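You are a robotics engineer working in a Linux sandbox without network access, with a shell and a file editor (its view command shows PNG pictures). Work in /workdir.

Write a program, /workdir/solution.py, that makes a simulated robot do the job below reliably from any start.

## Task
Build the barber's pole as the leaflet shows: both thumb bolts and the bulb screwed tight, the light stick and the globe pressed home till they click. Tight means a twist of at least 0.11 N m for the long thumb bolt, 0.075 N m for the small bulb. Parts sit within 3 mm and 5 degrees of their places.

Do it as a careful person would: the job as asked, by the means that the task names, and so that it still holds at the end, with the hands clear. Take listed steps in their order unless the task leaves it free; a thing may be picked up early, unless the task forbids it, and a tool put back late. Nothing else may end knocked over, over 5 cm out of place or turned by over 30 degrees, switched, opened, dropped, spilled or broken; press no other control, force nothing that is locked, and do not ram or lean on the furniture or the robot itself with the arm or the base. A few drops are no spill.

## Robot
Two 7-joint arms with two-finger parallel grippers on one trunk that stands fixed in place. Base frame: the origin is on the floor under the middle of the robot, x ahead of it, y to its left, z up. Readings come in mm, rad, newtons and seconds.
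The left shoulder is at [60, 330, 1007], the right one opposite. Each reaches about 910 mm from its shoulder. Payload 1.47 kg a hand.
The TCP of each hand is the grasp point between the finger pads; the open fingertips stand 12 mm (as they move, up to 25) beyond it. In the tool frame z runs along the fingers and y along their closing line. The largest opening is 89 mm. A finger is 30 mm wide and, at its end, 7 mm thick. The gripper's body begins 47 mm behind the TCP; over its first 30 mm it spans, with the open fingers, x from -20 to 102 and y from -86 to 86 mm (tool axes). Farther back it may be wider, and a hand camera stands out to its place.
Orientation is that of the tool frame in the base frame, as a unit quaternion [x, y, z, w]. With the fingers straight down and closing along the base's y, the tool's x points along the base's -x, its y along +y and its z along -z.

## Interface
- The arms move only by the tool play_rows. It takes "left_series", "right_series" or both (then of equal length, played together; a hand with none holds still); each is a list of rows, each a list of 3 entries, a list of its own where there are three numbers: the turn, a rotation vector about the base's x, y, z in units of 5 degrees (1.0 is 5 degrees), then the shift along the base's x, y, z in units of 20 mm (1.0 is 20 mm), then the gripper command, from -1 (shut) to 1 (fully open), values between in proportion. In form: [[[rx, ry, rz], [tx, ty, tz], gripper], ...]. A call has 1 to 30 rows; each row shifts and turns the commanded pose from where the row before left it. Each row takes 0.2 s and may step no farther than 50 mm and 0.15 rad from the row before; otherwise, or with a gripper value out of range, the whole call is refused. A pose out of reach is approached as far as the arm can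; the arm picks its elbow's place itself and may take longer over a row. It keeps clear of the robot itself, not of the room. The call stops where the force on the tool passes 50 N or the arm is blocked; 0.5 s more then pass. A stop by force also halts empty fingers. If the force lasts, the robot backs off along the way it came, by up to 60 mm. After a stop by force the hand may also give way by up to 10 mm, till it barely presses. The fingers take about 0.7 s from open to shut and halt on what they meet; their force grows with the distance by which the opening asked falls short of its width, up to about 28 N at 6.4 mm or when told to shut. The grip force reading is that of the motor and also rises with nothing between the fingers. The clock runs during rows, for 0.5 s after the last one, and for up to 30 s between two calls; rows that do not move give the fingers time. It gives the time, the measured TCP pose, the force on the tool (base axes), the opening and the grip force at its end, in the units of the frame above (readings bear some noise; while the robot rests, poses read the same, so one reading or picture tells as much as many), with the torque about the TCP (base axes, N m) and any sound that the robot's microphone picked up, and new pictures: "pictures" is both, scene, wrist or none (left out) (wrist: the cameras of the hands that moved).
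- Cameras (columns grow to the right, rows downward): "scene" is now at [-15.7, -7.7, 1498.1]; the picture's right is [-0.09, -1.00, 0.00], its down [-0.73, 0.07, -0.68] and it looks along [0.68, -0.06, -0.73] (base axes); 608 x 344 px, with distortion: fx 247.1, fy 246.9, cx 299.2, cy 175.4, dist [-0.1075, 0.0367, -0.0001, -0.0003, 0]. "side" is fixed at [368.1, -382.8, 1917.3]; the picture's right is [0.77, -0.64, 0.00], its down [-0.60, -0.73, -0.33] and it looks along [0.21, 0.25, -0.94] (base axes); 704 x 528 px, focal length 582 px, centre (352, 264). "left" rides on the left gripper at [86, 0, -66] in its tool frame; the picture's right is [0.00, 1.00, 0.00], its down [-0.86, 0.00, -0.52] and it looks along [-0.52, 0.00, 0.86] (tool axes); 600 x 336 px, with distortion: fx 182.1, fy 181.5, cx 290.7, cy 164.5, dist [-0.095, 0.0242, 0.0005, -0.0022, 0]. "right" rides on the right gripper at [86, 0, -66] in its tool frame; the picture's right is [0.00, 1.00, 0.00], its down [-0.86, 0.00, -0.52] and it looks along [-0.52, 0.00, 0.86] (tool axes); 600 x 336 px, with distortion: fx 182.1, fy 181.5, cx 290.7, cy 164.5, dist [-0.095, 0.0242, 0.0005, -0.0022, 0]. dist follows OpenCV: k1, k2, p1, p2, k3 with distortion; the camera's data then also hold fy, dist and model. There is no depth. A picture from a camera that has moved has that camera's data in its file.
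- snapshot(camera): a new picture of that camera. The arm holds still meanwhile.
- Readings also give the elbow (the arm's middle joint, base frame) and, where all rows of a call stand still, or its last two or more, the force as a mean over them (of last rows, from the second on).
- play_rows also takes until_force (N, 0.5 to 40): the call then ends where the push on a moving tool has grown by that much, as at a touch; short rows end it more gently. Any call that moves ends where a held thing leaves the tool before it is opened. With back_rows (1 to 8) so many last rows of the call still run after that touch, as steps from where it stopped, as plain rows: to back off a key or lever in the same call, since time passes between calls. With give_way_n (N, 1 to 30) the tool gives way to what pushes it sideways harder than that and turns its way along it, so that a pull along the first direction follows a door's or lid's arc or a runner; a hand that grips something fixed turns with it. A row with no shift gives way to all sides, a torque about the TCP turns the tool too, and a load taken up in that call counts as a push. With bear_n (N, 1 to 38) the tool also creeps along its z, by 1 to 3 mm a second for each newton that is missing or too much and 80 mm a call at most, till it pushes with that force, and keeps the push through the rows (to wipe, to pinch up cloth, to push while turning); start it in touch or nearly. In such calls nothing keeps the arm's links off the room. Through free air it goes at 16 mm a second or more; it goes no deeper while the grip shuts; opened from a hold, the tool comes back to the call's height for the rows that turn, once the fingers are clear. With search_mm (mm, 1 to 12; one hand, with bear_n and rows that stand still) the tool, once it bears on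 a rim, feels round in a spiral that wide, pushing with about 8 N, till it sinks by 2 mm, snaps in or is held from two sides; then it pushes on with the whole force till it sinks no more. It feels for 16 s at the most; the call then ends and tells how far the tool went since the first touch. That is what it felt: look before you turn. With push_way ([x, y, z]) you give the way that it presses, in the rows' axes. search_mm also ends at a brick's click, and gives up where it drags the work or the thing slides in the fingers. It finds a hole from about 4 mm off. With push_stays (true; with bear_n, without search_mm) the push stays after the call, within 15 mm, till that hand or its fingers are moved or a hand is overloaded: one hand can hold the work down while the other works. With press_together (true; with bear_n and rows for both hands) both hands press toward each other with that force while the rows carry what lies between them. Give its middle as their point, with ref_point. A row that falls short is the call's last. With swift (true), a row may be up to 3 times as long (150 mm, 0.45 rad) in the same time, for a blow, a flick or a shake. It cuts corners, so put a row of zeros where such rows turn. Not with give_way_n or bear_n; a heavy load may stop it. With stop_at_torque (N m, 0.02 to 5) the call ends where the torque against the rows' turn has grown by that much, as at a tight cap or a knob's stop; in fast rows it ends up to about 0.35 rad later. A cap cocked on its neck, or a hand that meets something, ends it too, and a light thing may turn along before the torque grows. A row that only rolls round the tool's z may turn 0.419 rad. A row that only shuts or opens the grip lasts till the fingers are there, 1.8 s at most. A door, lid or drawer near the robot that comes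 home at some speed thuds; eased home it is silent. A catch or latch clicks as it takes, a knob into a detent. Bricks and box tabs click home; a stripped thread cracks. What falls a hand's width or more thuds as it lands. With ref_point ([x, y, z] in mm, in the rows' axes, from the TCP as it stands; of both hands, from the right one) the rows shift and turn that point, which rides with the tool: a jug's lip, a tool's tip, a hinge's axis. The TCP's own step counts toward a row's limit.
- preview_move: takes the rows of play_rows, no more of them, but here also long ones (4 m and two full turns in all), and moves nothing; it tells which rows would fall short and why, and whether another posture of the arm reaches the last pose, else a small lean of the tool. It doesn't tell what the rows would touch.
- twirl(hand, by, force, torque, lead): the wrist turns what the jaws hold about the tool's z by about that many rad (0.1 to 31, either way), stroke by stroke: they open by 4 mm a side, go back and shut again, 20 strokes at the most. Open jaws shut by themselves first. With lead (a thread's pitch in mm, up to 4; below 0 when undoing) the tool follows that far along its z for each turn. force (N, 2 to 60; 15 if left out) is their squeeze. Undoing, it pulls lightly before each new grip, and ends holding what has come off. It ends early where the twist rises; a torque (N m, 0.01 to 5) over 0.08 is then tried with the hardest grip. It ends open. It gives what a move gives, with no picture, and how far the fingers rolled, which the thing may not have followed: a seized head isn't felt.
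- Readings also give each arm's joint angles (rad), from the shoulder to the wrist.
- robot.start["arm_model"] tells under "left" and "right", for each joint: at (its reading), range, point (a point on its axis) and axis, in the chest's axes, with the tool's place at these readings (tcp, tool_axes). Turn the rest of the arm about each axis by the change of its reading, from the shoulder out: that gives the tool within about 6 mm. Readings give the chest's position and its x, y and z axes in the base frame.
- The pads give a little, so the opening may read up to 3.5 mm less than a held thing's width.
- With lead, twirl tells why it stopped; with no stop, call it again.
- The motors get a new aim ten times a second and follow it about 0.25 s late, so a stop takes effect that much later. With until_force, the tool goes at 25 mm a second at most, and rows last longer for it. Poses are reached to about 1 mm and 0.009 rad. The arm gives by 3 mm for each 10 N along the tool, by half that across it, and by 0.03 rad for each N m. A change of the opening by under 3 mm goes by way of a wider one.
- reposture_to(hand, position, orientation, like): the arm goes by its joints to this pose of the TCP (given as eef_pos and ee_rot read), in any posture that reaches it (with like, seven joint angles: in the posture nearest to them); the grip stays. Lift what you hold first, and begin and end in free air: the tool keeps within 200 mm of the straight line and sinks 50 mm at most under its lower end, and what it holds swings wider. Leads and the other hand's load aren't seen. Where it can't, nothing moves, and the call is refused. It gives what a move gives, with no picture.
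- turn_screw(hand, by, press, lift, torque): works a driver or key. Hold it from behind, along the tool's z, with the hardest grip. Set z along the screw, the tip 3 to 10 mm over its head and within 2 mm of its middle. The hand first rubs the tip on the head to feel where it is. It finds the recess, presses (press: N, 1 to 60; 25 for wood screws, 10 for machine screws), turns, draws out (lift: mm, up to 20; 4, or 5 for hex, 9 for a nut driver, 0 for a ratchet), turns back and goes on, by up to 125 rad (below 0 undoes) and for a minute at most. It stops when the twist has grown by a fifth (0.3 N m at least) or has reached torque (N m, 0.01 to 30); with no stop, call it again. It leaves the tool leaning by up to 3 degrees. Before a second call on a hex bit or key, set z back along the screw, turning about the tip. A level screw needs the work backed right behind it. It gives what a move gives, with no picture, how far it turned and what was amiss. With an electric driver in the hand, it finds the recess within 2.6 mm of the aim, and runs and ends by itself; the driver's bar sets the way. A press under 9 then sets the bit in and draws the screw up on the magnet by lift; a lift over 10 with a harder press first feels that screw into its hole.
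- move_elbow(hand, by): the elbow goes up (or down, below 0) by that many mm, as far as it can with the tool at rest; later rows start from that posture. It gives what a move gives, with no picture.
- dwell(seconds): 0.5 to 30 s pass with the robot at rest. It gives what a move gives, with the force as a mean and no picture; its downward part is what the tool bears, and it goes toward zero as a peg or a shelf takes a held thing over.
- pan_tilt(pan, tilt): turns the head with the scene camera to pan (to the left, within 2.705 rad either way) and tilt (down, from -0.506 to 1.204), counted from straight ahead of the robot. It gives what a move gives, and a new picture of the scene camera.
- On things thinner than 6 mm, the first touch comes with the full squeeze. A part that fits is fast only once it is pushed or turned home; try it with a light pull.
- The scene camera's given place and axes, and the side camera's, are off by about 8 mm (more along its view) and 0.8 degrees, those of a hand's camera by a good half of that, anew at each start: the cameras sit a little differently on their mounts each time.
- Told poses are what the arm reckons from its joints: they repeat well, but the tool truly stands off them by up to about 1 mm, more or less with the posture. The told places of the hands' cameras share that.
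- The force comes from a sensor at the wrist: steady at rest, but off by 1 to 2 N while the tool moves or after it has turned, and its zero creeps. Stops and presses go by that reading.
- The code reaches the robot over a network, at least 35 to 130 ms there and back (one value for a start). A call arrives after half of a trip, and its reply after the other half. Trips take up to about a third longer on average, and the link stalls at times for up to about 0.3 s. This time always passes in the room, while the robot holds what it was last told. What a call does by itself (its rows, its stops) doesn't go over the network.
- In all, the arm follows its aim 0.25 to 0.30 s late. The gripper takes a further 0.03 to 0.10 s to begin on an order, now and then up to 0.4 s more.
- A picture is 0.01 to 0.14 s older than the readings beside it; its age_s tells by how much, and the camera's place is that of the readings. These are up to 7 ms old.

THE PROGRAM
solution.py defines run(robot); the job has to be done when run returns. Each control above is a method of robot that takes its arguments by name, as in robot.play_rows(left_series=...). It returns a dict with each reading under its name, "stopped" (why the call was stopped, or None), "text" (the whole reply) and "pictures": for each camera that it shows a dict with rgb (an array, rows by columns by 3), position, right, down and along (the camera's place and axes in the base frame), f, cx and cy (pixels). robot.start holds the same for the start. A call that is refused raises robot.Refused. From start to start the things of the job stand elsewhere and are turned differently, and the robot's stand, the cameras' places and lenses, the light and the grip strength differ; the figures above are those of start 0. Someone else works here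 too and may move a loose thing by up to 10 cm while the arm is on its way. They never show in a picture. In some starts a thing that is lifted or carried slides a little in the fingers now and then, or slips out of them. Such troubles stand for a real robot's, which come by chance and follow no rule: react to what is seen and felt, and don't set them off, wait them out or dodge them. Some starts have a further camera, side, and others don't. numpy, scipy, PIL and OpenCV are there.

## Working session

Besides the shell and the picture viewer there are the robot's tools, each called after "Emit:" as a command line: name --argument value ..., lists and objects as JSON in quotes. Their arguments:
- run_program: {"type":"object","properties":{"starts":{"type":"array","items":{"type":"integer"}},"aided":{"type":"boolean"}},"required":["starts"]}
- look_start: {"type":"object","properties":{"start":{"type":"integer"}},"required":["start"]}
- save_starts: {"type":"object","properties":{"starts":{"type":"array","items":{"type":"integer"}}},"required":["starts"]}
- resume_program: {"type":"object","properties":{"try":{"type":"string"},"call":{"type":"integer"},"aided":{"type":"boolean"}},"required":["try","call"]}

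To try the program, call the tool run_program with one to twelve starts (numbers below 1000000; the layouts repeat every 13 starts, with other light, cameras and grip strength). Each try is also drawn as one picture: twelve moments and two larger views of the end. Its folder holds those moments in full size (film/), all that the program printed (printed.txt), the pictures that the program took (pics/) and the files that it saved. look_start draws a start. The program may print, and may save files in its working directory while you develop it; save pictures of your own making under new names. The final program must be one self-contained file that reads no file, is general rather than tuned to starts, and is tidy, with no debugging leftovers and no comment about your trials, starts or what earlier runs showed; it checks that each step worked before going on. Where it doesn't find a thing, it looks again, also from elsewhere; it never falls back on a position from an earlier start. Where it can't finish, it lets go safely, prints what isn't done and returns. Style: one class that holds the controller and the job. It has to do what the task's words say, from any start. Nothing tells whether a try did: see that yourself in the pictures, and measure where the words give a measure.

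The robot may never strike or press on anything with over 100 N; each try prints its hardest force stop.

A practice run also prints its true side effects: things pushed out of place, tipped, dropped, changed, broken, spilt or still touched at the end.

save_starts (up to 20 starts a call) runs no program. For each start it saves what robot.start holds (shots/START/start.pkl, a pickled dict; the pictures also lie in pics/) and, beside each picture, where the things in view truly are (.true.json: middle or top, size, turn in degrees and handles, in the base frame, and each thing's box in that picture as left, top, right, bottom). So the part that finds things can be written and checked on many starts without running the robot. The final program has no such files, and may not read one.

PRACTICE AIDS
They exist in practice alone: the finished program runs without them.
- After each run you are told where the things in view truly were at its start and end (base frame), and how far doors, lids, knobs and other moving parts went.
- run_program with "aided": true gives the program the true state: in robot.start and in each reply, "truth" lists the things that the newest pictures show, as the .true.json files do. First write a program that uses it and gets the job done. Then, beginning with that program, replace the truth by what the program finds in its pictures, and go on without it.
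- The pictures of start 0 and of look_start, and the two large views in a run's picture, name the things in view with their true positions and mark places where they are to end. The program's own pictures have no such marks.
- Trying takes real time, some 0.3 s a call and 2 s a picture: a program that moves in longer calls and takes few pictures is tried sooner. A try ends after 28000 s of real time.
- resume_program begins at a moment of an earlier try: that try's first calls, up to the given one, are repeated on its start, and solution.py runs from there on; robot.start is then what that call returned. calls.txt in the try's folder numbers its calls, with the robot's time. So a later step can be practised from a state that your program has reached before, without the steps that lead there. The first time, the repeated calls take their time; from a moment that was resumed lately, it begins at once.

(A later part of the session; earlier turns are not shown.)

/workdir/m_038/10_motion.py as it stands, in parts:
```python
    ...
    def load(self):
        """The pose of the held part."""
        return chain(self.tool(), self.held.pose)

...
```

Emit:
run_program --starts '[190,191,192,193,194,195,196,197]'

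```text
start 190: the program ran to its end; ended at 1036 s after 617 calls; force stops 0; side effects: none; picture: runs/040_start190/film.png
truly, at the start (base frame, mm): drive ring middle [579.0, -52.0, 750.0], turned 124.0 degrees; striped drum middle [671.0, 75.0, 799.0], turned -165.0 degrees; top bush middle [632.0, 313.0, 748.0], turned 13.0 degrees; clear tube middle [789.0, 328.0, 815.0], turned 11.0 degrees; brass collar middle [621.0, 223.0, 749.0], turned -20.0 degrees; hollow pillar middle [691.0, -316.0, 820.0], turned -90.0 degrees; hollow pillar middle [690.0, -368.0, 820.0], turned -90.0 degrees; pole crown middle [576.0, 84.0, 759.0], turned -85.0 degrees; name plate middle [625.0, -232.0, 766.0], turned -90.0 degrees; light stick middle [626.0, -368.0, 813.0], turned -90.0 degrees; long thumb bolt middle [691.0, -212.0, 835.0], turned -90.0 degrees; long thumb bolt middle [691.0, -264.0, 835.0], turned -90.0 degrees; small bulb middle [807.0, -365.0, 761.0], turned -154.0 degrees; white globe middle [548.0, -191.0, 772.0], turned 63.0 degrees; pomade tin middle [132.0, -600.0, 1119.0], turned 180.0 degrees; pomade tin lid middle [132.0, -600.0, 1127.0], turned 180.0 degrees
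truly, at the end (base frame, mm): drive ring middle [699.0, -90.0, 793.0], turned 114.0 degrees; striped drum middle [698.0, -89.0, 847.0], turned -177.0 degrees; top bush middle [699.0, -90.0, 908.0], turned -15.0 degrees; clear tube middle [700.0, -90.0, 851.0], turned -19.0 degrees; brass collar middle [700.0, -90.0, 785.0], turned -42.0 degrees; hollow pillar middle [699.0, -135.0, 855.0], turned -50.0 degrees; hollow pillar middle [699.0, -45.0, 855.0], turned -90.0 degrees; pole crown middle [699.0, -90.0, 939.0], turned -91.0 degrees; name plate middle [654.0, -90.0, 793.0], turned -91.0 degrees; light stick middle [699.0, -90.0, 847.0], turned -70.0 degrees; long thumb bolt middle [699.0, -135.0, 865.0], turned -112.0 degrees; long thumb bolt middle [700.0, -45.0, 865.0], turned -98.0 degrees; small bulb middle [699.0, -90.0, 966.0], turned -134.0 degrees; white globe middle [699.0, -90.0, 976.0], turned 82.0 degrees; pop screen middle [660.0, 446.0, 824.0], turned -90.0 degrees; square post middle [690.0, 504.0, 819.0], turned -90.0 degrees
end {'pillar 1': 23, 'plate': 13}

start 191: the program ran to its end; ended at 1031 s after 575 calls; force stops 0; side effects: none; picture: runs/040_start191/film.png
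truly, at the start (base frame, mm): drive ring middle [593.0, 316.0, 750.0], turned -179.0 degrees; striped drum middle [567.0, 177.0, 799.0], turned 166.0 degrees; top bush middle [578.0, 90.0, 748.0], turned 152.0 degrees; clear tube middle [540.0, 248.0, 815.0], turned -116.0 degrees; brass collar middle [694.0, 442.0, 749.0], turned 21.0 degrees; hollow pillar middle [737.0, -226.0, 820.0], turned -86.0 degrees; hollow pillar middle [741.0, -278.0, 820.0], turned -86.0 degrees; pole crown middle [717.0, 204.0, 759.0], turned -67.0 degrees; name plate middle [665.0, -147.0, 766.0], turned -86.0 degrees; light stick middle [677.0, -283.0, 813.0], turned -86.0 degrees; long thumb bolt middle [730.0, -123.0, 835.0], turned -86.0 degrees; long thumb bolt middle [734.0, -174.0, 835.0], turned -86.0 degrees; small bulb middle [876.0, -269.0, 761.0], turned 171.0 degrees; white globe middle [723.0, -442.0, 772.0], turned -6.0 degrees; pole base middle [700.0, 10.0, 769.0], turned -90.0 degrees; pole parts stand middle [703.0, -203.0, 774.0], turned -86.0 degrees
truly, at the end (base frame, mm): drive ring middle [699.0, 10.0, 793.0], turned -119.0 degrees; striped drum middle [699.0, 10.0, 847.0], turned -164.0 degrees; top bush middle [700.0, 10.0, 908.0], turned 142.0 degrees; clear tube middle [699.0, 9.0, 851.0], turned -136.0 degrees; brass collar middle [699.0, 9.0, 785.0], turned -29.0 degrees; hollow pillar middle [699.0, -35.0, 855.0], turned -41.0 degrees; hollow pillar middle [701.0, 55.0, 855.0], turned -92.0 degrees; pole crown middle [700.0, 9.0, 939.0], turned -91.0 degrees; name plate middle [655.0, 10.0, 793.0], turned -91.0 degrees; light stick middle [700.0, 10.0, 847.0], turned -61.0 degrees; long thumb bolt middle [700.0, -35.0, 865.0], turned -109.0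 degrees; long thumb bolt middle [701.0, 55.0, 865.0], turned -87.0 degrees; small bulb middle [700.0, 9.0, 966.0], turned -159.0 degrees; white globe middle [700.0, 9.0, 976.0], turned 44.0 degrees; pop screen middle [660.0, 546.0, 824.0], turned -90.0 degrees; pole parts stand middle [703.0, -203.0, 774.0], turned -86.0 degrees
end {}

start 192: the program ran to its end; ended at 1063 s after 587 calls; force stops 0; side effects: none; picture: runs/040_start192/film.png
truly, at the start (base frame, mm): drive ring middle [585.0, 308.0, 750.0], turned 97.0 degrees; striped drum middle [719.0, 346.0, 799.0], turned -14.0 degrees; top bush middle [817.0, -1.0, 748.0], turned 34.0 degrees; clear tube middle [590.0, 396.0, 815.0], turned 109.0 degrees; brass collar middle [588.0, 189.0, 749.0], turned 75.0 degrees; hollow pillar middle [749.0, -257.0, 820.0], turned -119.0 degrees; hollow pillar middle [724.0, -302.0, 820.0], turned -119.0 degrees; pole crown middle [726.0, 153.0, 759.0], turned 164.0 degrees; name plate middle [731.0, -151.0, 766.0], turned -119.0 degrees; light stick middle [668.0, -271.0, 813.0], turned -119.0 degrees; long thumb bolt middle [799.0, -165.0, 835.0], turned -119.0 degrees; long thumb bolt middle [774.0, -211.0, 835.0], turned -119.0 degrees; small bulb middle [607.0, -436.0, 761.0], turned 21.0 degrees; white globe middle [589.0, -332.0, 772.0], turned -179.0 degrees; pole base middle [700.0, 10.0, 769.0], turned -90.0 degrees; pomade tin middle [132.0, -500.0, 1119.0], turned -180.0 degrees
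truly, at the end (base frame, mm): drive ring middle [700.0, 12.0, 793.0], turned 57.0 degrees; striped drum middle [700.0, 12.0, 847.0], turned -44.0 degrees; top bush middle [700.0, 12.0, 908.0], turned 24.0 degrees; clear tube middle [701.0, 11.0, 851.0], turned 70.0 degrees; brass collar middle [701.0, 11.0, 785.0], turned 52.0 degrees; hollow pillar middle [700.0, -34.0, 855.0], turned -40.0 degrees; hollow pillar middle [700.0, 56.0, 855.0], turned -120.0 degrees; pole crown middle [700.0, 11.0, 939.0], turned 90.0 degrees; name plate middle [655.0, 11.0, 793.0], turned -90.0 degrees; light stick middle [700.0, 11.0, 847.0], turned -91.0 degrees; long thumb bolt middle [700.0, -34.0, 865.0], turned -132.0 degrees; long thumb bolt middle [700.0, 56.0, 865.0], turned -96.0 degrees; small bulb middle [700.0, 11.0, 966.0], turned 50.0 degrees; white globe middle [700.0, 11.0, 976.0], turned -138.0 degrees; pop screen middle [660.0, 546.0, 824.0], turned -90.0 degrees; pomade tin middle [132.0, -500.0, 1119.0], turned -180.0 degrees
end {}

start 193: the program ran to its end; ended at 1042 s after 567 calls; force stops 0; side effects: none; picture: runs/040_start193/film.png
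truly, at the start (base frame, mm): drive ring middle [707.0, 243.0, 750.0], turned -150.0 degrees; striped drum middle [786.0, 238.0, 799.0], turned 126.0 degrees; top bush middle [625.0, 321.0, 748.0], turned -47.0 degrees; clear tube middle [678.0, 455.0, 815.0], turned -68.0 degrees; brass collar middle [540.0, 334.0, 749.0], turned 120.0 degrees; hollow pillar middle [607.0, -293.0, 820.0], turned -111.0 degrees; hollow pillar middle [589.0, -342.0, 820.0], turned -111.0 degrees; pole crown middle [591.0, 161.0, 759.0], turned 119.0 degrees; name plate middle [575.0, -191.0, 766.0], turned -111.0 degrees; light stick middle [529.0, -319.0, 813.0], turned -111.0 degrees; long thumb bolt middle [644.0, -196.0, 835.0], turned -111.0 degrees; long thumb bolt middle [626.0, -245.0, 835.0], turned -111.0 degrees; small bulb middle [853.0, -228.0, 761.0], turned -49.0 degrees; white globe middle [549.0, -60.0, 772.0], turned -154.0 degrees; pole parts stand middle [586.0, -257.0, 774.0], turned -111.0 degrees; green battery middle [608.0, 668.0, 774.0], turned -90.0 degrees
truly, at the end (base frame, mm): drive ring middle [700.0, 10.0, 793.0], turned -159.0 degrees; striped drum middle [700.0, 10.0, 847.0], turned 105.0 degrees; top bush middle [700.0, 10.0, 908.0], turned -77.0 degrees; clear tube middle [700.0, 10.0, 851.0], turned -138.0 degrees; brass collar middle [699.0, 11.0, 785.0], turned 111.0 degrees; hollow pillar middle [699.0, -35.0, 855.0], turned -44.0 degrees; hollow pillar middle [700.0, 55.0, 855.0], turned -110.0 degrees; pole crown middle [699.0, 10.0, 939.0], turned 90.0 degrees; name plate middle [655.0, 11.0, 793.0], turned -90.0 degrees; light stick middle [700.0, 10.0, 847.0], turned -73.0 degrees; long thumb bolt middle [700.0, -35.0, 865.0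], turned -95.0 degrees; long thumb bolt middle [700.0, 55.0, 865.0], turned -80.0 degrees; small bulb middle [699.0, 10.0, 966.0], turned -28.0 degrees; white globe middle [699.0, 10.0, 976.0], turned -144.0 degrees; pole parts stand middle [586.0, -257.0, 774.0], turned -111.0 degrees; pop screen middle [660.0, 546.0, 824.0], turned -90.0 degrees
end {}

start 194: the program ran to its end; ended at 1066 s after 573 calls; force stops 0; side effects: none; picture: runs/040_start194/film.png
truly, at the start (base frame, mm): drive ring middle [616.0, 284.0, 750.0], turned -88.0 degrees; striped drum middle [539.0, 42.0, 799.0], turned 72.0 degrees; top bush middle [634.0, 219.0, 748.0], turned -159.0 degrees; clear tube middle [821.0, 309.0, 815.0], turned -84.0 degrees; brass collar middle [572.0, 118.0, 749.0], turned -75.0 degrees; hollow pillar middle [710.0, -333.0, 820.0], turned -115.0 degrees; hollow pillar middle [688.0, -381.0, 820.0], turned -115.0 degrees; pole crown middle [727.0, 112.0, 759.0], turned 131.0 degrees; name plate middle [685.0, -229.0, 766.0], turned -115.0 degrees; light stick middle [630.0, -354.0, 813.0], turned -115.0 degrees; long thumb bolt middle [754.0, -239.0, 835.0], turned -115.0 degrees; long thumb bolt middle [732.0, -286.0, 835.0], turned -115.0 degrees; small bulb middle [580.0, -68.0, 761.0], turned 43.0 degrees; white globe middle [545.0, -233.0, 772.0], turned 153.0 degrees
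truly, at the end (base frame, mm): drive ring middle [699.0, -41.0, 793.0], turned -109.0 degrees; striped drum middle [699.0, -41.0, 847.0], turned 71.0 degrees; top bush middle [699.0, -40.0, 908.0], turned 180.0 degrees; clear tube middle [699.0, -41.0, 851.0], turned -116.0 degrees; brass collar middle [699.0, -41.0, 785.0], turned -88.0 degrees; hollow pillar middle [698.0, -86.0, 855.0], turned -51.0 degrees; hollow pillar middle [700.0, 5.0, 855.0], turned -111.0 degrees; pole crown middle [699.0, -41.0, 939.0], turned 89.0 degrees; name plate middle [654.0, -40.0, 793.0], turned -92.0 degrees; light stick middle [699.0, -41.0, 847.0], turned -91.0 degrees; long thumb bolt middle [698.0, -86.0, 865.0], turned -115.0 degrees; long thumb bolt middle [700.0, 4.0, 865.0], turned -95.0 degrees; small bulb middle [699.0, -41.0, 966.0], turned 33.0 degrees; white globe middle [699.0, -41.0, 976.0], turned -178.0 degrees; pop screen middle [660.0, 496.0, 824.0], turned -90.0 degrees; pole parts stand middle [691.0, -296.0, 774.0], turned -115.0 degrees
end {}

start 195: the program ran to its end; ended at 1365 s after 718 calls; force stops 0; side effects: none; picture: runs/040_start195/film.png
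truly, at the start (base frame, mm): drive ring middle [808.0, 61.0, 750.0], turned -63.0 degrees; striped drum middle [782.0, 293.0, 799.0], turned 36.0 degrees; top bush middle [585.0, 223.0, 748.0], turned 89.0 degrees; clear tube middle [571.0, 105.0, 815.0], turned 90.0 degrees; brass collar middle [579.0, 309.0, 749.0], turned 114.0 degrees; hollow pillar middle [714.0, -345.0, 820.0], turned -77.0 degrees; hollow pillar middle [726.0, -395.0, 820.0], turned -77.0 degrees; pole crown middle [573.0, -36.0, 759.0], turned -82.0 degrees; name plate middle [631.0, -278.0, 766.0], turned -77.0 degrees; light stick middle [664.0, -410.0, 813.0], turned -77.0 degrees; long thumb bolt middle [691.0, -243.0, 835.0], turned -77.0 degrees; long thumb bolt middle [703.0, -294.0, 835.0], turned -77.0 degrees; small bulb middle [588.0, -164.0, 761.0], turned -116.0 degrees; white globe middle [743.0, -527.0, 772.0], turned 67.0 degrees; pole parts stand middle [676.0, -327.0, 774.0], turned -77.0 degrees
truly, at the end (base frame, mm): drive ring middle [699.0, -90.0, 793.0], turned -94.0 degrees; striped drum middle [700.0, -90.0, 847.0], turned 5.0 degrees; top bush middle [700.0, -90.0, 908.0], turned 69.0 degrees; clear tube middle [700.0, -90.0, 851.0], turned 79.0 degrees; brass collar middle [700.0, -89.0, 785.0], turned 85.0 degrees; hollow pillar middle [699.0, -136.0, 855.0], turned 70.0 degrees; hollow pillar middle [700.0, -45.0, 855.0], turned -80.0 degrees; pole crown middle [700.0, -90.0, 939.0], turned -91.0 degrees; name plate middle [654.0, -89.0, 793.0], turned -91.0 degrees; light stick middle [700.0, -90.0, 847.0], turned -51.0 degrees; long thumb bolt middle [699.0, -135.0, 865.0], turned -68.0 degrees; long thumb bolt middle [701.0, -45.0, 865.0], turned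 -100.0 degrees; small bulb middle [700.0, -90.0, 966.0], turned -115.0 degrees; white globe middle [700.0, -90.0, 976.0], turned 109.0 degrees; pop screen middle [660.0, 446.0, 824.0], turned -90.0 degrees; square post middle [690.0, 504.0, 819.0], turned -90.0 degrees
the bush is not where it was
the globe hangs badly in the fingers
end {'globe': 20}

start 196: the program ran to its end; ended at 1190 s after 700 calls; force stops 0; side effects: paste was pushed out of place; paste was pushed out of place; picture: runs/040_start196/film.png
truly, at the start (base frame, mm): drive ring middle [660.0, 352.0, 750.0], turned 75.0 degrees; striped drum middle [915.0, 311.0, 799.0], turned -173.0 degrees; top bush middle [579.0, 66.0, 748.0], turned 120.0 degrees; clear tube middle [740.0, 280.0, 815.0], turned 66.0 degrees; brass collar middle [557.0, 202.0, 749.0], turned 122.0 degrees; hollow pillar middle [721.0, -392.0, 820.0], turned -106.0 degrees; hollow pillar middle [706.0, -442.0, 820.0], turned -106.0 degrees; pole crown middle [693.0, 168.0, 759.0], turned 161.0 degrees; name plate middle [681.0, -293.0, 766.0], turned -106.0 degrees; light stick middle [645.0, -424.0, 813.0], turned -106.0 degrees; long thumb bolt middle [750.0, -292.0, 835.0], turned -106.0 degrees; long thumb bolt middle [735.0, -342.0, 835.0], turned -106.0 degrees; small bulb middle [620.0, -183.0, 761.0], turned -99.0 degrees; white globe middle [750.0, -178.0, 772.0], turned -9.0 degrees; pole parts stand middle [696.0, -358.0, 774.0], turned -106.0 degrees; pole base middle [700.0, -40.0, 769.0], turned -90.0 degrees
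truly, at the end (base frame, mm): drive ring middle [700.0, -40.0, 793.0], turned 30.0 degrees; striped drum middle [700.0, -40.0, 847.0], turned -177.0 degrees; top bush middle [700.0, -40.0, 908.0], turned 126.0 degrees; clear tube middle [700.0, -40.0, 851.0], turned 35.0 degrees; brass collar middle [699.0, -40.0, 785.0], turned 101.0 degrees; hollow pillar middle [699.0, -85.0, 855.0], turned -51.0 degrees; hollow pillar middle [700.0, 5.0, 855.0], turned -101.0 degrees; pole crown middle [700.0, -41.0, 939.0], turned 89.0 degrees; name plate middle [654.0, -39.0, 793.0], turned -91.0 degrees; light stick middle [700.0, -40.0, 847.0], turned -81.0 degrees; long thumb bolt middle [699.0, -85.0, 865.0], turned -92.0 degrees; long thumb bolt middle [700.0, 5.0, 865.0], turned -72.0 degrees; small bulb middle [700.0, -41.0, 966.0], turned -88.0 degrees; white globe middle [700.0, -41.0, 976.0], turned 11.0 degrees; pop screen middle [660.0, 496.0, 824.0], turned -90.0 degrees; pole parts stand middle [696.0, -358.0, 774.0], turned -106.0 degrees
end {'drum': 53}

start 197: the program ran to its end; ended at 1068 s after 581 calls; force stops 0; side effects: none; picture: runs/040_start197/film.png
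truly, at the start (base frame, mm): drive ring middle [608.0, 335.0, 750.0], turned 22.0 degrees; striped drum middle [700.0, 300.0, 799.0], turned -157.0 degrees; top bush middle [547.0, 141.0, 748.0], turned 40.0 degrees; clear tube middle [698.0, 407.0, 815.0], turned 150.0 degrees; brass collar middle [542.0, 233.0, 749.0], turned -74.0 degrees; hollow pillar middle [714.0, -310.0, 820.0], turned -96.0 degrees; hollow pillar middle [709.0, -362.0, 820.0], turned -96.0 degrees; pole crown middle [706.0, 158.0, 759.0], turned -157.0 degrees; name plate middle [657.0, -220.0, 766.0], turned -96.0 degrees; light stick middle [646.0, -356.0, 813.0], turned -96.0 degrees; long thumb bolt middle [724.0, -207.0, 835.0], turned -96.0 degrees; long thumb bolt middle [719.0, -259.0, 835.0], turned -96.0 degrees; small bulb middle [847.0, -191.0, 761.0], turned -31.0 degrees; white globe middle [561.0, -149.0, 772.0], turned 134.0 degrees; pomade tin middle [132.0, -500.0, 1119.0], turned 180.0 degrees; pomade tin lid middle [132.0, -500.0, 1127.0], turned 180.0 degrees
truly, at the end (base frame, mm): drive ring middle [700.0, 9.0, 793.0], turned 1.0 degrees; striped drum middle [700.0, 10.0, 847.0], turned 172.0 degrees; top bush middle [700.0, 9.0, 908.0], turned 29.0 degrees; clear tube middle [700.0, 10.0, 851.0], turned 110.0 degrees; brass collar middle [699.0, 10.0, 785.0], turned -74.0 degrees; hollow pillar middle [698.0, -36.0, 855.0], turned -42.0 degrees; hollow pillar middle [701.0, 54.0, 855.0], turned -92.0 degrees; pole crown middle [700.0, 9.0, 939.0], turned -92.0 degrees; name plate middle [655.0, 10.0, 793.0], turned -92.0 degrees; light stick middle [700.0, 9.0, 847.0], turned -61.0 degrees; long thumb bolt middle [699.0, -36.0, 865.0], turned -85.0 degrees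; long thumb bolt middle [701.0, 54.0, 865.0], turned -90.0 degrees; small bulb middle [700.0, 9.0, 966.0], turned -11.0 degrees; white globe middle [700.0, 9.0, 976.0], turned 153.0 degrees; pop screen middle [660.0, 546.0, 824.0], turned -90.0 degrees; pole parts stand middle [684.0, -281.0, 774.0], turned -96.0 degrees
end {'plate': 13}
```

View /workdir/runs/040_start196/film.png

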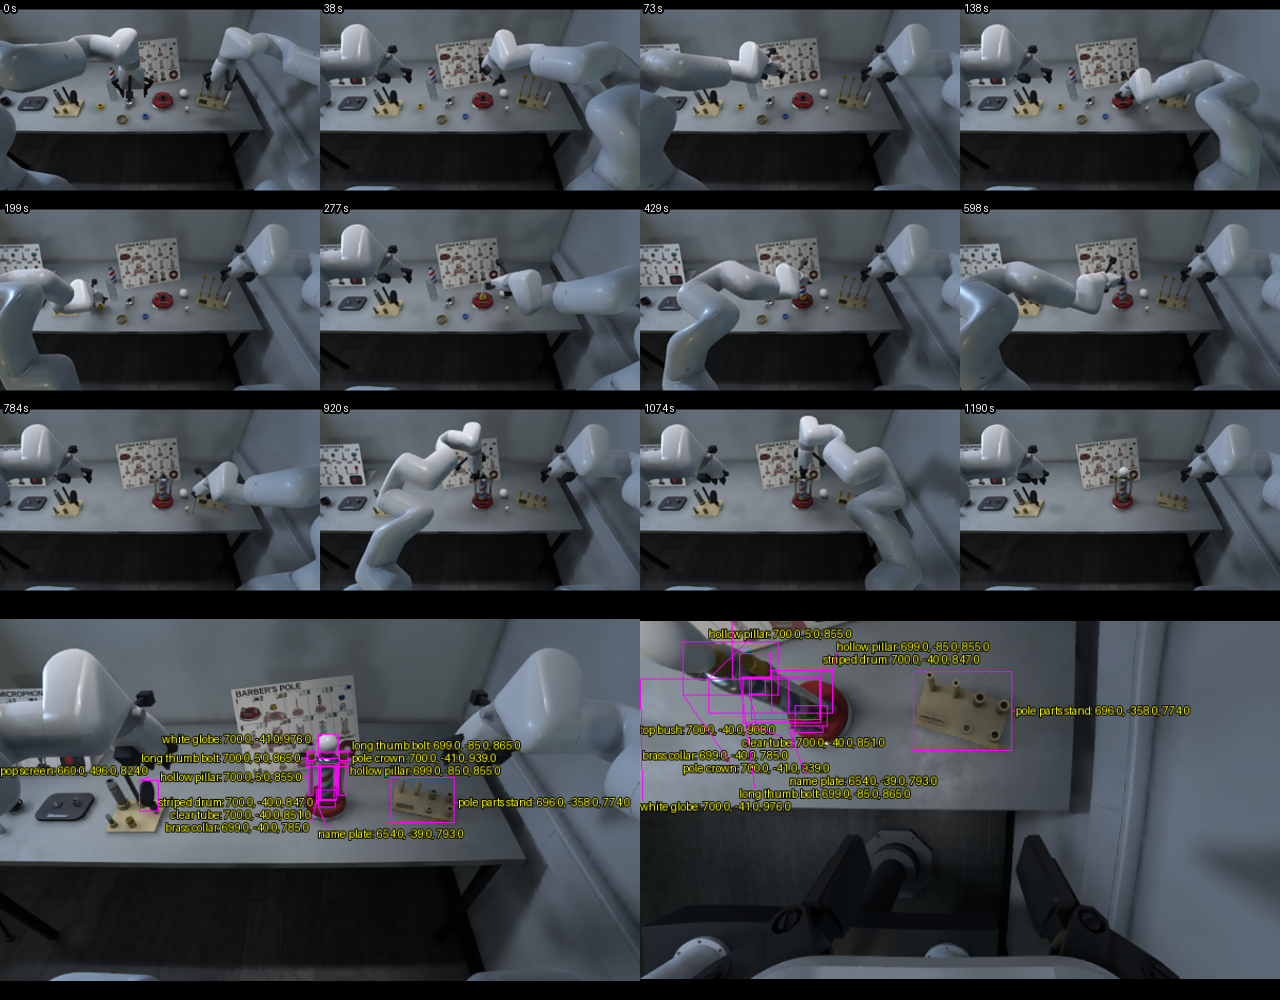

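```bash
cd /workdir && ls runs/040_start196; cat dev.py; cat ll.sh; grep -l -i paste -r runs/*/printed.txt shots --include=*.txt --include=*.json | head -20
```

```text
calls.txt
film
film.png
log.txt
pics
printed.txt
rec.pkl
solution.py
states.pkl


import pickle,time,traceback
np.set_printoptions(precision=1,suppress=True,linewidth=200)
NAMES={'base':'pole base','ring':'drive ring','stick':'light stick','drum':'striped drum','bush':'top bush','tube':'clear tube','collar':'brass collar','pillar':'hollow pillar','crown':'pole crown','bolt':'long thumb bolt','bulb':'small bulb','globe':'white globe','plate':'name plate'}
LIMIT=1300; WATCH=False; DROPS=False; ALWAYS=False
class Dev(PoleBuilder):
    def __init__(s,robot):
        s.f=open('log.txt','w'); s.rec=[]; s.n=0; s.notes=[]; s.truth=[]; s.last={}; s.states={}; s.cur=''; s.pecks={}; s.shelf=(999,0)
        super().__init__(robot)
    def log(s,*a): print(f"[{s.n} {s.now['t']:.0f}]",*a,file=s.f,flush=True)
    def tr(s,name,p):
        T=[t for t in s.truth if t['name']==NAMES.get(name.split()[0])]
        if not T: return ''
        t=min(T,key=lambda t:norm(np.array(t['centre'][:2])-p[:2]))
        return f"T{np.r_[t['centre'][:2],t['foot_top_z'][0]]-p} y{t['yaw']+90:.0f} t{t['tilt']}" if t['tilt']<20 else f"C{t['centre']} y{t['yaw']:.0f} t{t['tilt']}"
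    def watch(s,o):
        if 'truth' not in o: return
        s.truth=o['truth']
        for t in s.truth:
            if t['name'] in('hollow pillar','long thumb bolt') or t['name'] not in NAMES.values(): continue
            c=np.array(t['centre']); l=s.last.get(t['name']); s.last[t['name']]=c
            if l is not None and norm(c-l)>2.5 and not (s.held and NAMES[s.held.name.split()[0]]==t['name']): s.log('  MOVED',t['name'],l,c,'tilt',t['tilt'],'tcp',s.tool()[0])
    def call(s,control,**k):
        s.n+=1; held=s.held
        if s.n>LIMIT: raise SystemError('limit')
        try: super().call(control,**k)
        except s.robot.Refused as e: s.log('REFUSED',control,e); raise
        finally:
            o=s.now; h=s.hand; s.watch(o)
            if 'base' in s.things:
                e=relative(s.things['base'],(np.array(o['right_elbow']),np.eye(3)))[0]; s.shelf=min(s.shelf,(int(norm(np.maximum(e-(-527,-466,390),0))),s.n))
            if o.get('heard'): s.log('  HEARD',o['heard'])
            if 'until_force' in k: s.pecks[s.cur]=s.pecks.get(s.cur,0)+1
            s.log('   .',h[0],control[:4],{a:b for a,b in k.items() if a in('until_force','give_way_n')} or '',s.tool()[0],'F',np.array(o[h+'_force']),'Tz',o[h+'_torque'][2],'gap',s.gap(),o[h+'_finger_force'],'j3',o[h+'_joint angles'][2],f"foot {relative(s.things['base'],s.load())[0]} {s.tr(s.held.name,s.load()[0])}" if s.held else '',('STOP' if 'until_force' in k else 'HARD '+o['stopped'][:150]) if o['stopped'] else '')
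    def look(s):
        s.n+=1; o=s.robot.snapshot(camera=s.hand); s.watch(o); p=o['pictures'][s.hand]
        if WATCH:
            if not s.rec: s.robot.pan_tilt(pan=-2.1,tilt=0.7)
            q=s.robot.snapshot(camera='scene'); g=cv2.blur(q['pictures']['scene']['rgb'][185:290,225:420].astype('f4'),(5,5)); g/=g.mean(); s.g0=getattr(s,'g0',g); s.log('WATCH',round(float(abs(g-s.g0).mean()),2))
        s.rec.append(dict(label=f'{s.n} {s.cur}',hand=s.hand,pose=s.tool(),gap=s.gap(),pic=p,truth=s.truth,mount=s.mount[s.hand].copy(),notes=[]))
        return s.prepare(s.hand,p,s.tool(),s.gap())
    def note(s,tag,name,score,pose,shape=None,behind=()):
        s.log(tag,name,f'dz {pose[0][2]-s.seat(name)[0][2]:.1f}' if tag=='seat' else '',f'{score:.2f}',pose[0],'tilt',np.degrees(pose[1][:2,2]),f'yaw {heading(pose[1][:,0]):.1f}',s.tr(name,pose[0]))
        if tag=='examine': s.log('    mid',pose[0]+height_of(name)/2*pose[1][:,2],f'az {heading(pose[1][:,2]):.0f} tilt {np.degrees(np.arccos(min(1,pose[1][2,2]))):.1f}')
        s.rec[-1]['notes'].append((tag,name,score,pose,shape or shape_of(name),behind))
    def scan(s,chart,name,*a):
        t=time.time(); R=super().scan(chart,name,*a); r=R[0]; s.log('scan',name,f'{r[0]:.2f}',r[1][0],r[1][1][:,2],f'yaw {heading(r[1][1][:,0]):.0f}',s.tr(name,r[1][0]),f'2nd {R[1][0]:.2f} {time.time()-t:.1f}s'); return R
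    def fit_mount(s,h,V,*a):
        r=super().fit_mount(h,V,*a); s.log('mount',h,len(V),s.mount[h],r[0],f'{heading(r[1][:,0]):.1f}'); return r
    def save(s,key):
        s.states[key]=(s.n,pickle.dumps({k:getattr(s,k) for k in('mount','jaws','hand','table','things','clutter','fitted','tightened')}))
    def plan(s,name):
        s.cur=name; s.save(name); t=time.time(); r=super().plan(name); s.log('PLAN',name,r.hand,'' if r.name==name else 'CLEAR '+r.name,f'lean {np.degrees(np.arccos(-r.put[1][2,2])):.0f}',f"take {heading((s.things[name][1]@r.take[1])[:,2]):.0f} put {heading(r.put[1][:,2]):.0f} {time.time()-t:.1f}s",r.spot and r.spot[0],f'cant {np.degrees((s.things[name][1]@r.take[1])[2,1]):.0f} w{r.width:.0f}'); return r
    def carry(s,goal):
        n=s.held.name; s.rng=getattr(s,'rng',None) or np.random.default_rng(int(abs(s.mount['right'][0])*1e4)); s.dr=getattr(s,'dr',[])
        if DROPS and n not in s.dr and s.rng.random()<DROPS.get(n,DROPS.get(kind_of(n),0)): s.fuse=(999,int(s.rng.uniform(4,14))) if s.rng.random()<.75 else (999,int(s.rng.uniform(14,30)))
        s.dr.append(n); super().carry(goal); s.fuse=0
    fuse=0
    def play(s,rows,**k):
        if s.fuse:
            n=s.held.name; f=min(s.fuse[1],len(rows)-1,int((np.maximum.accumulate(np.cumsum([r[1][2]*20 for r in rows]))<s.fuse[0]).sum())); s.fuse=0; s.jaws[s.hand]=STEPS[n].width+3; s.things[n]=s.held.stand; s.held=None
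            super().play(rows[:f]+[[a,b,s.row()[2]] for a,b,c in rows[f:f+3]]); s.log('DROP',n,f); raise LookupError('d '+n)
        return super().play(rows,**k)
    def fit(s,name):
        s.tries=0
        try: super().fit(name); s.log('RESULT ok',name,s.tries)
        except RuntimeError as e:
            s.log('RESULT',name,repr(e),s.tries)
            if not DROPS or kind_of(name) not in('bolt','bulb','globe','collar','bush'): raise
            print(e); s.set_down()
            if s.held: s.let_go()
    def take(s,name,plan):
        s.tries+=1
        if DROPS and s.tries>6: raise RuntimeError('too many '+name)
        super().take(name,plan)
    def examine(s,name,pose):
        k=len(s.rec); r=super().examine(name,pose)
        if len(s.rec)>k: s.rec[-1]['exam']=(name,pose,len(s.rec)-k,s.table,dict(s.things),dict(s.fitted))
        return r
    def survey(s,*a):
        k=len(s.rec); r=super().survey(*a); s.save('x'); s.rec[-1]['survey']=(s.cur,len(s.rec)-k,s.states['x'][1],r.corners); return r
    def screw(s,name):
        if DROPS and name!='bulb': s.tightened.append(name); return
        s.cur='screw '+name; s.save(s.cur); s.log('SCREW',name); super().screw(name)
def run(robot):
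    b=Dev(robot)
    try: b.run(); print('end',{k:v for k,v in b.pecks.items() if v>12})
    except Exception as e: traceback.print_exc(file=b.f); print('FAILED',b.cur,repr(e)[:150])
    b.log('shelf',b.shelf); b.f.close(); pickle.dump(b.rec,open('rec.pkl','wb')); pickle.dump(b.states,open('states.pkl','wb'))
#!/bin/bash
# ll.sh RUN START from to : compact log lines
awk -v a=$3 -v b=$4 '{n=substr($1,2)+0} n>=a&&n<=b' runs/$1*_start$2/log.txt | sed -E "s/ +/ /g; s/\[ /[/g; s/ \]/]/g; s/ j3 [-0-9.]+//; s/ Tz [-0-9.]+//; s/'until_force': /u/; s/'give_way_n': /g/; s/^\[([0-9]+) [0-9]+\]/\1/; s/ \. ([lr]) play/ \1/; s/\.([] ])/\1/g; s/ y-?[0-9]+ t/ t/; s/STOP the tool touched.*/STOP/" | cut -c1-${5:-150}
shots/20/pics/000_side.true.json
shots/20/pics/000_scene.true.json
shots/20/pics/000_right.true.json
shots/20/pics/000_left.true.json
```

```bash
cd /workdir && python - <<'E'
import json,glob
for f in glob.glob('shots/20/pics/*.true.json'):
    j=json.load(open(f)); j=j if isinstance(j,list) else j.get('things',j)
    for t in j:
        if 'paste' in json.dumps(t): print(f,json.dumps(t)[:600])
E
for s in 190 191 192 193 194 195 196 197; do tail -1 runs/040_start$s/log.txt; done; grep -n "HEARD\|HARD\|REFUSED\|PLAN" runs/040_start196/log.txt | cut -c1-170; ls shots | tr '\n' ' '
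```

```text
shots/20/pics/000_side.true.json {"name": "paste tin", "centre": [123.0, -554.0, 1161.0], "size": [57.0, 57.0, 18.0], "yaw": -155.0, "tilt": 90, "foot_top_z": [1132.0, 1189.0]}
shots/20/pics/000_scene.true.json {"name": "paste tin", "centre": [123.0, -554.0, 1161.0], "size": [57.0, 57.0, 18.0], "yaw": -155.0, "tilt": 90, "foot_top_z": [1132.0, 1189.0]}
shots/20/pics/000_right.true.json {"name": "paste tin", "centre": [123.0, -554.0, 1161.0], "size": [57.0, 57.0, 18.0], "yaw": -155.0, "tilt": 90, "foot_top_z": [1132.0, 1189.0], "box": [299, -11, 385, 33]}
shots/20/pics/000_left.true.json {"name": "paste tin", "centre": [123.0, -554.0, 1161.0], "size": [57.0, 57.0, 18.0], "yaw": -155.0, "tilt": 90, "foot_top_z": [1132.0, 1189.0]}
[617 1036] shelf (254, 505)
[575 1031] shelf (157, 528)
[587 1063] shelf (149, 490)
[567 1042] shelf (201, 566)
[573 1066] shelf (212, 572)
[718 1365] shelf (208, 612)
[700 1190] shelf (197, 422)
[581 1068] shelf (176, 301)
92:[102 177] PLAN ring left  lean 30 take -0 put -50 2.6s None cant 0 w33
124:[129 230] PLAN stick right  lean 30 take -6 put 20 0.5s None cant 0 w14
147:[150 267]   HEARD snap
158:[157 275] PLAN drum left  lean 45 take -20 put -30 0.4s None cant 0 w38
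315:[306 474] PLAN bush left  lean 30 take -30 put -30 2.4s None cant 0 w38
352:[338 522] PLAN tube left  lean 30 take -0 put -30 3.0s None cant 0 w50
384:[365 573] PLAN collar left  lean 60 take -10 put -30 1.9s None cant 0 w59
416:[392 622] PLAN pillar 1 right  lean 30 take -6 put 0 3.8s None cant 0 w14
449:[420 671] PLAN pillar 2 right  lean 10 take 34 put 90 5.1s None cant 0 w14
481:[447 716] PLAN crown left  lean 30 take 11 put -60 1.4s None cant 0 w23
511:[472 760] PLAN bolt 1 right  lean 30 take 4 put 40 1.8s None cant 0 w20
545:[501 815] PLAN bolt 2 right  lean 30 take 4 put 20 2.0s None cant 0 w20
652:[599 1005] PLAN bulb right  lean 30 take 10 put 20 1.3s None cant 0 w23
707:[647 1090] PLAN globe right  lean 30 take 20 put 40 0.8s None cant 0 w56
727:[665 1127]   HEARD snap
738:[672 1135] PLAN plate right  lean 60 take -16 put 0 0.1s None cant 0 w50
0 1 10 11 12 13 14 15 16 17 18 19 2 20 21 22 23 24 25 26 27 28 29 3 30 31 32 4 5 6 7 8 9 
```

```bash
cd /workdir && bash ll.sh 040 196 0 101 110 | awk 'NR%1==0' | grep -v "^[0-9]* l \|\. l repo" ; bash ll.sh 040 196 157 200 130
```

```text
3  l repo [510.4 330.1 1087.2] F [-0.8 0 0.2] gap 88.8 0.1 
4 scan base 0.45 [707.4 -39.4 740] [0 0 1] yaw 1 2nd 0.07 4.3s
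5 r [525.7 -306.1 993.1] F [-0.4 0.1 -0.2] gap 88.8 0.2 
6 r [526.2 -306.7 1059.4] F [0.1 -0.3 -0.2] gap 88.8 0.0 
7  r repo [509.8 -329.4 1086.6] F [0.6 0.2 -1] gap 88.8 0.0 
8 scan base 0.41 [700.8 -36.4 740] [0 0 1] yaw 0 2nd 0.14 4.6s
9  r repo [599.9 -54.8 1007] F [0.3 0 -1] gap 88.8 0.1 
11  r repo [679.5 -51.8 1006.3] F [0.5 -0.2 -1.1] gap 88.8 0.1 
12 scan base 0.48 [698.4 -36.4 740] [0 0 1] yaw -1 2nd 0.14 3.1s
13  r repo [628.4 -60.4 1002] F [0.2 0 -0.8] gap 88.8 0.1 
14 r [629 -58.8 966.3] F [0.5 0.1 -0.5] gap 88.8 0.1 
16 r [629 -58.8 1002.6] F [0 0 -1.1] gap 88.8 0.0 
17  r repo [628.2 -60 1001.9] F [0.8 0 -1.2] gap 88.8 0.1 
18 r [629.2 -59.4 966.4] F [0.5 -0.4 -0.7] gap 88.8 0.0 
20 r [628.9 -59.2 1001.9] F [0.5 -0.1 -1.4] gap 88.8 0.1 
21  r repo [628.5 -59.6 1002.2] F [0.5 -0.1 -0.4] gap 88.8 0.0 
22 r [628.7 -59.8 966.3] F [0.5 0.1 -0.7] gap 88.8 0.0 
24 r [628.6 -59.8 1001.9] F [0.8 -0.2 -1] gap 88.8 0.1 
25  r repo [693.7 -38 1001.9] F [0.4 -0.7 -1.1] gap 88.8 0.0 
26 r [693.9 -39.1 962] F [0.4 -0.2 -1.1] gap 88.8 0.0 
27 mount right 4 [6.3 -2.9 1.5 -0.9 -0.4 -0.2] [698.6 -40.6 740] -0.2
28 r [694.3 -38.9 1001.9] F [0.4 -0.4 -1.2] gap 88.8 0.1 
29  r repo [509.8 -330.3 1086.7] F [0.4 -0.2 -1.1] gap 88.8 0.1 
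30  l repo [631.2 -11.7 1002.2] F [-0.6 0.3 0.3] gap 88.8 0.1 
34  l repo [631.6 -11.6 1001.9] F [-0.7 0.2 0.2] gap 88.8 0.1 
38  l repo [631.8 -12.6 1001.9] F [-0.8 0 0] gap 88.8 0.0 
42  l repo [694.9 -38.3 1001.9] F [-0.6 0.5 0.3] gap 88.8 0.0 
44 mount left 4 [1.1 0.8 -1.4 -1 -0.2 0.1] [700.2 -40.2 739.9] -0.0
46  l repo [539.6 57.4 1001.7] F [-0.8 0.2 0.1] gap 88.8 0.1 
48  l repo [660.4 119.1 1002.1] F [-0.7 0.4 0.2] gap 88.8 0.1 
52  l repo [527.4 246.7 1002.2] F [-1 0.3 0.4] gap 88.8 0.1 
54  l repo [669 338.9 1002.2] F [-0.8 0.1 0.2] gap 88.8 0.0 
58  l repo [510.1 329.7 1088.2] F [-0.8 -0.1 0.4] gap 88.8 0.1 
59  r repo [669.4 -368.6 1001.5] F [0.4 0.1 -0.9] gap 88.8 0.1 
60 r [669.3 -368.2 997] F [0.6 0 -0.7] gap 88.8 0.1 
62 r [668.9 -368.1 1001.7] F [0.9 -0.4 -1] gap 88.8 0.1 
63  r repo [524.5 -320.9 1002.2] F [0.7 -0.1 -0.9] gap 88.8 0.1 
65  r repo [660.2 -197.8 1002.8] F [0.5 0 -1.3] gap 88.8 0.0 
66 r [660.8 -195.7 995.8] F [0.4 -0.2 -0.8] gap 88.8 0.0 
68 r [660.3 -195.8 1001.7] F [0.7 -0.5 -1.1] gap 88.8 0.2 
69  r repo [532.7 -134.9 1002.4] F [0.8 0.1 -1.1] gap 88.8 0.1 
70 scan rack 0.40 [695.2 -357.2 740] [0 0 1] yaw -16 2nd 0.15 28.3s
70 scan leaflet 0.66 [868.7 23.3 740] [-0.8 -0.2 0.5] yaw 15 2nd 0.30 26.7s
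70 scan collar 0.65 [554.7 202.3 740] [0 0 1] yaw -0 2nd 0.32 3.7s
70 scan drum 0.51 [913.2 310.3 740] [0 0 1] yaw -0 2nd 0.14 4.3s
70 scan ring 0.63 [659.2 351.3 740] [0 0 1] yaw -0 2nd 0.08 3.5s
70 scan bush 0.68 [579.2 66.8 740] [0 0 1] yaw -0 2nd 0.09 4.7s
70 scan crown 0.42 [691.7 168.8 740] [0 0 1] yaw 71 2nd 0.14 20.8s
70 scan globe 0.71 [748.2 -176.2 740] [0 0 1] yaw -0 2nd 0.14 3.2s
70 scan tube 0.63 [739.2 278.8 740] [0 0 1] yaw -0 2nd 0.14 2.7s
70 scan bulb 0.59 [619.2 -181.2 740] [0 0 1] yaw -0 2nd 0.11 1.2s
71  r repo [663.3 -25.9 1001.9] F [0.4 0 -1.4] gap 88.8 0.1 
72 r [663.4 -25.6 849.4] F [0.4 -0.2 -1.1] gap 88.8 0.0 
74 r [662.8 -26.3 1000.7] F [1.1 -0.1 -1.3] gap 88.8 0.1 
75  r repo [686.7 -77.7 1002.4] F [0.6 -0.2 -0.7] gap 88.8 0.0 
76 r [685.6 -76.9 848.7] F [0.4 -0.3 -0.8] gap 88.8 0.0 
78 r [685.4 -77.2 1001.2] F [1.1 0 -1.3] gap 88.8 0.1 
79  r repo [664.5 -57.1 1002.9] F [0.6 -0.1 -1] gap 88.8 0.2 
80 r [663.6 -55.8 848.7] F [0.6 0 -1] gap 88.8 0.1 
82 r [663.4 -56.4 1001.5] F [0.8 -0.4 -1.3] gap 88.8 0.0 
83  r repo [704.7 -38 1002.4] F [0.5 -0.4 -1] gap 88.8 0.1 
84 r [704.6 -37.7 841.8] F [0.3 -0.6 -0.7] gap 88.8 0.1 
85 mount right 8 [3.2 0.1 0.8 -0.3 0.3 -0.2] [698.7 -40.7 739.6] 0.0
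86 r [704.2 -38.8 1001.2] F [0.2 -0.4 -1.2] gap 88.8 0.0 
87  r repo [510.3 -329.6 1087.1] F [0.6 -0.1 -1.1] gap 88.8 0.0 
88  l repo [688.5 -1.5 1002.3] F [-0.6 0.3 0.1] gap 88.8 0.0 
92  l repo [660.7 -51.2 1002.8] F [-0.7 0.1 0.5] gap 88.8 0.0 
96  l repo [664.3 -21 1002.3] F [-0.8 0.1 0.2] gap 88.8 0.1 
100  l repo [702.9 -43.9 1002.1] F [-0.7 0.2 0.2] gap 88.8 0.0 
157 pole base 0.59 [698.3 -40.2 739.6] tilt [0 0] yaw 0.1 
157 seat stick dz 0.1 0.57 [698 -39.7 782.7] tilt [0 0] yaw -0.0 
157 RESULT ok stick 1
157 PLAN drum left lean 45 take -20 put -30 0.4s None cant 0 w38
158 r [575.9 -95.8 1001.7] F [-0.4 -0.5 -0.3] gap 88.3 0.0 
159  r repo [509.9 -329.8 1087.4] F [-0.1 -0.1 -0.1] gap 88.3 0.0 
160  l repo [908.9 311.9 1052] F [0 0.2 0] gap 88.8 0.0 
161 l [908.8 312.2 1052.2] F [-0.1 0 -0.1] gap 60.0 0.0 
162 l {u10} [908.6 312.3 904.7] F [-0.2 -0.1 0.1] gap 60.0 0.0 
163 sight drum 0.80 [915.5 310.7 740] tilt [0 0] yaw -0.0 
164 l [908.5 312.1 904.6] F [-0.1 0 0.1] gap 52.1 0.0 
165 l {u4} [910.5 312.6 879.3] F [-0.2 0 -0.1] gap 52.1 0.1 
166 l {u4} [910.4 312.4 848.1] F [0.1 -0.1 0.1] gap 52.1 0.1 
167 sight drum 0.79 [915.9 310.7 740] tilt [0 0] yaw -0.0 
168 l [910.4 312.2 848.4] F [0 0 0] gap 37.7 24.5 
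169 hold drum 0.00 [915.6 309.7 740] tilt [0.1 0.2] yaw -0.0 
170 l [761.1 196.4 907.9] F [0.2 0.4 -0.4] gap 37.7 24.4 foot [67.9 234.2 59.9] 
171 l [646.8 3.3 1037.5] F [0 0.2 -0.1] gap 37.7 24.8 foot [-46.7 40.1 189.5] 
172 l [643.5 -8.3 1041.2] F [0.3 0.2 -0.2] gap 37.7 24.5 foot [-50.1 28.6 193.2] 
173 l {u10} [643.4 -8.4 1041.1] F [0 0 -0.4] gap 37.7 24.5 foot [-50.1 28.5 193.1] 
174 hold drum 0.64 [648.1 -11.5 932.7] tilt [0.2 0] yaw -10.2 
174 pole base 0.48 [700.6 -40.5 739.6] tilt [0 0] yaw -0.0 
174 mouth base 0.00 [700.9 -40.3 739.6] tilt [0 0] yaw 0.2 
175 l {u5} [696.1 -37.4 1038.8] F [0 -0.1 -0.4] gap 37.7 24.5 foot [0.4 0.5 190.8] 
176 l {u3} [695.9 -37.7 1033.5] F [0 -0.1 -0.3] gap 37.7 24.5 foot [0.1 0 185.5] 
177 l {u3} [696.2 -36.7 1027.6] F [0.1 0 -0.5] gap 37.7 24.3 foot [0.7 1.1 179.6] 
178 l {u3} [695.7 -37.7 1022.9] F [-0.1 0 -0.4] gap 37.7 23.9 foot [-0.1 0 174.9] 
179 l {u3} [696 -37.6 918.3] F [0.2 0 0.4] gap 37.2 23.9 foot [0.5 0 70.3] STOP
180 l [696.1 -37.4 920.7] F [0 0 -0.2] gap 37.2 23.6 foot [0.6 0.2 72.7] 
181 l [696.8 -38.6 920.5] F [0.2 0 -0.2] gap 37.2 23.8 foot [1.3 -1 72.5] 
182 l {u3} [696.8 -38.4 918.3] F [0 -0.1 0.3] gap 37.2 24.3 foot [1.3 -0.8 70.3] STOP
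183 l [696.7 -38.5 920.7] F [-0.2 0 -0.3] gap 37.2 23.7 foot [0.9 -0.8 72.7] 
184 l [695.3 -37.2 920.8] F [0 -0.1 -0.4] gap 37.2 23.9 foot [-0.2 0.4 72.8] 
185 l {u3} [695.3 -37.1 917.1] F [-0.2 -0.2 -0.3] gap 37.2 24.4 foot [-0.2 0.5 69.1] STOP
186 l [695.4 -37.2 918.9] F [0 -0.2 -0.2] gap 37.2 23.9 foot [-0.1 0.4 70.9] 
187 l [696.4 -37 919.8] F [-0.2 0 -0.4] gap 37.2 24.3 foot [0.7 0.9 71.8] 
188 l {u3} [696.4 -37.2 917.1] F [0.2 0.1 -0.1] gap 37.2 24.0 foot [0.9 0.4 69.1] STOP
189 l [696.4 -37.3 920.2] F [0.1 0 -0.2] gap 37.2 24.1 foot [0.9 0.3 72.2] 
190 l [695.2 -37.3 920.4] F [0.2 0.2 -0.2] gap 37.2 23.6 foot [-0.3 0.3 72.4] 
191 l {u3} [695.5 -37.5 903.1] F [0.2 -0.1 0.2] gap 37.2 24.1 foot [0 0.1 55.1] STOP
192 l [695.4 -37.3 905.5] F [0.1 0 -0.2] gap 37.2 24.3 foot [-0.1 0.3 57.5] 
193 l [696.3 -38.1 904.9] F [-0.5 0.4 -0.4] gap 37.2 23.4 foot [0.4 -0.1 56.9] 
194 l {u3} [696.4 -38.2 903] F [0 0.1 0] gap 37.2 24.0 foot [0.9 -0.6 55] STOP
195 l [696.2 -38 904.7] F [-0.1 0.1 -0.3] gap 37.2 23.8 foot [0.5 -0.1 56.7] 
196 l [694.5 -37.3 905.5] F [0.1 0 -0.7] gap 37.2 24.0 foot [-1 0.3 57.5] 
197 l {u3} [694.7 -37.9 902.8] F [0.7 -0.3 0.4] gap 37.2 23.6 foot [-0.8 -0.3 54.8] STOP
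198 l [694.9 -37.4 905] F [0.2 -0.2 -0.4] gap 37.2 24.1 foot [-0.6 0.2 57] 
199 l [696 -37.5 905.1] F [0 -0.2 -0.2] gap 37.2 23.7 foot [0.3 0.4 57.1] 
200 l {u3} [695.9 -37.5 902.6] F [-0.1 -0.3 0.7] gap 37.2 24.0 foot [0.1 0.3 54.6] STOP
```

```bash
cd /workdir && python - <<'E'
import json,glob,collections
N=collections.defaultdict(list)
for f in glob.glob('shots/*/pics/000_scene.true.json'):
    j=json.load(open(f)); j=j if isinstance(j,list) else j.get('things',j)
    for t in j: N[t['name']].append((f.split('/')[1],t['centre'],t['size']))
for k,v in N.items(): print(k,len(v),v[0])
E
grep -l WATCH runs/*/log.txt
```

```text
drive ring 33 ('3', [573.0, 279.0, 750.0], [39.0, 39.0, 20.0])
striped drum 33 ('3', [569.0, -5.0, 799.0], [38.0, 38.0, 118.0])
top bush 33 ('3', [749.0, 462.0, 748.0], [38.0, 38.0, 16.0])
clear tube 33 ('3', [591.0, 168.0, 815.0], [50.0, 50.0, 150.0])
brass collar 33 ('3', [674.0, 323.0, 749.0], [59.0, 59.0, 18.0])
hollow pillar 66 ('3', [734.0, -291.0, 820.0], [14.0, 14.0, 142.0])
pole crown 33 ('3', [712.0, 172.0, 759.0], [114.0, 58.0, 38.0])
name plate 33 ('3', [668.0, -207.0, 766.0], [50.0, 4.0, 34.0])
light stick 33 ('3', [670.0, -343.0, 813.0], [14.0, 14.0, 128.0])
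long thumb bolt 66 ('3', [734.0, -187.0, 835.0], [20.0, 20.0, 173.0])
small bulb 33 ('3', [867.0, -238.0, 761.0], [22.0, 22.0, 43.0])
white globe 33 ('3', [567.0, -163.0, 772.0], [56.0, 56.0, 65.0])
pole parts stand 16 ('3', [701.0, -265.0, 774.0], [196.0, 106.0, 69.0])
pomade tin 11 ('3', [132.0, -500.0, 1119.0], [61.0, 61.0, 20.0])
pole base 17 ('23', [700.0, 10.0, 769.0], [144.0, 144.0, 58.0])
pop screen 3 ('26', [660.0, 446.0, 824.0], [17.0, 80.0, 106.0])
pomade tin lid 5 ('11', [132.0, -500.0, 1127.0], [61.0, 61.0, 10.0])
microphone capsule 1 ('29', [608.0, 606.0, 766.0], [23.0, 23.0, 32.0])
paste tin 1 ('20', [123.0, -554.0, 1161.0], [57.0, 57.0, 18.0])
runs/024_start43/log.txt
```

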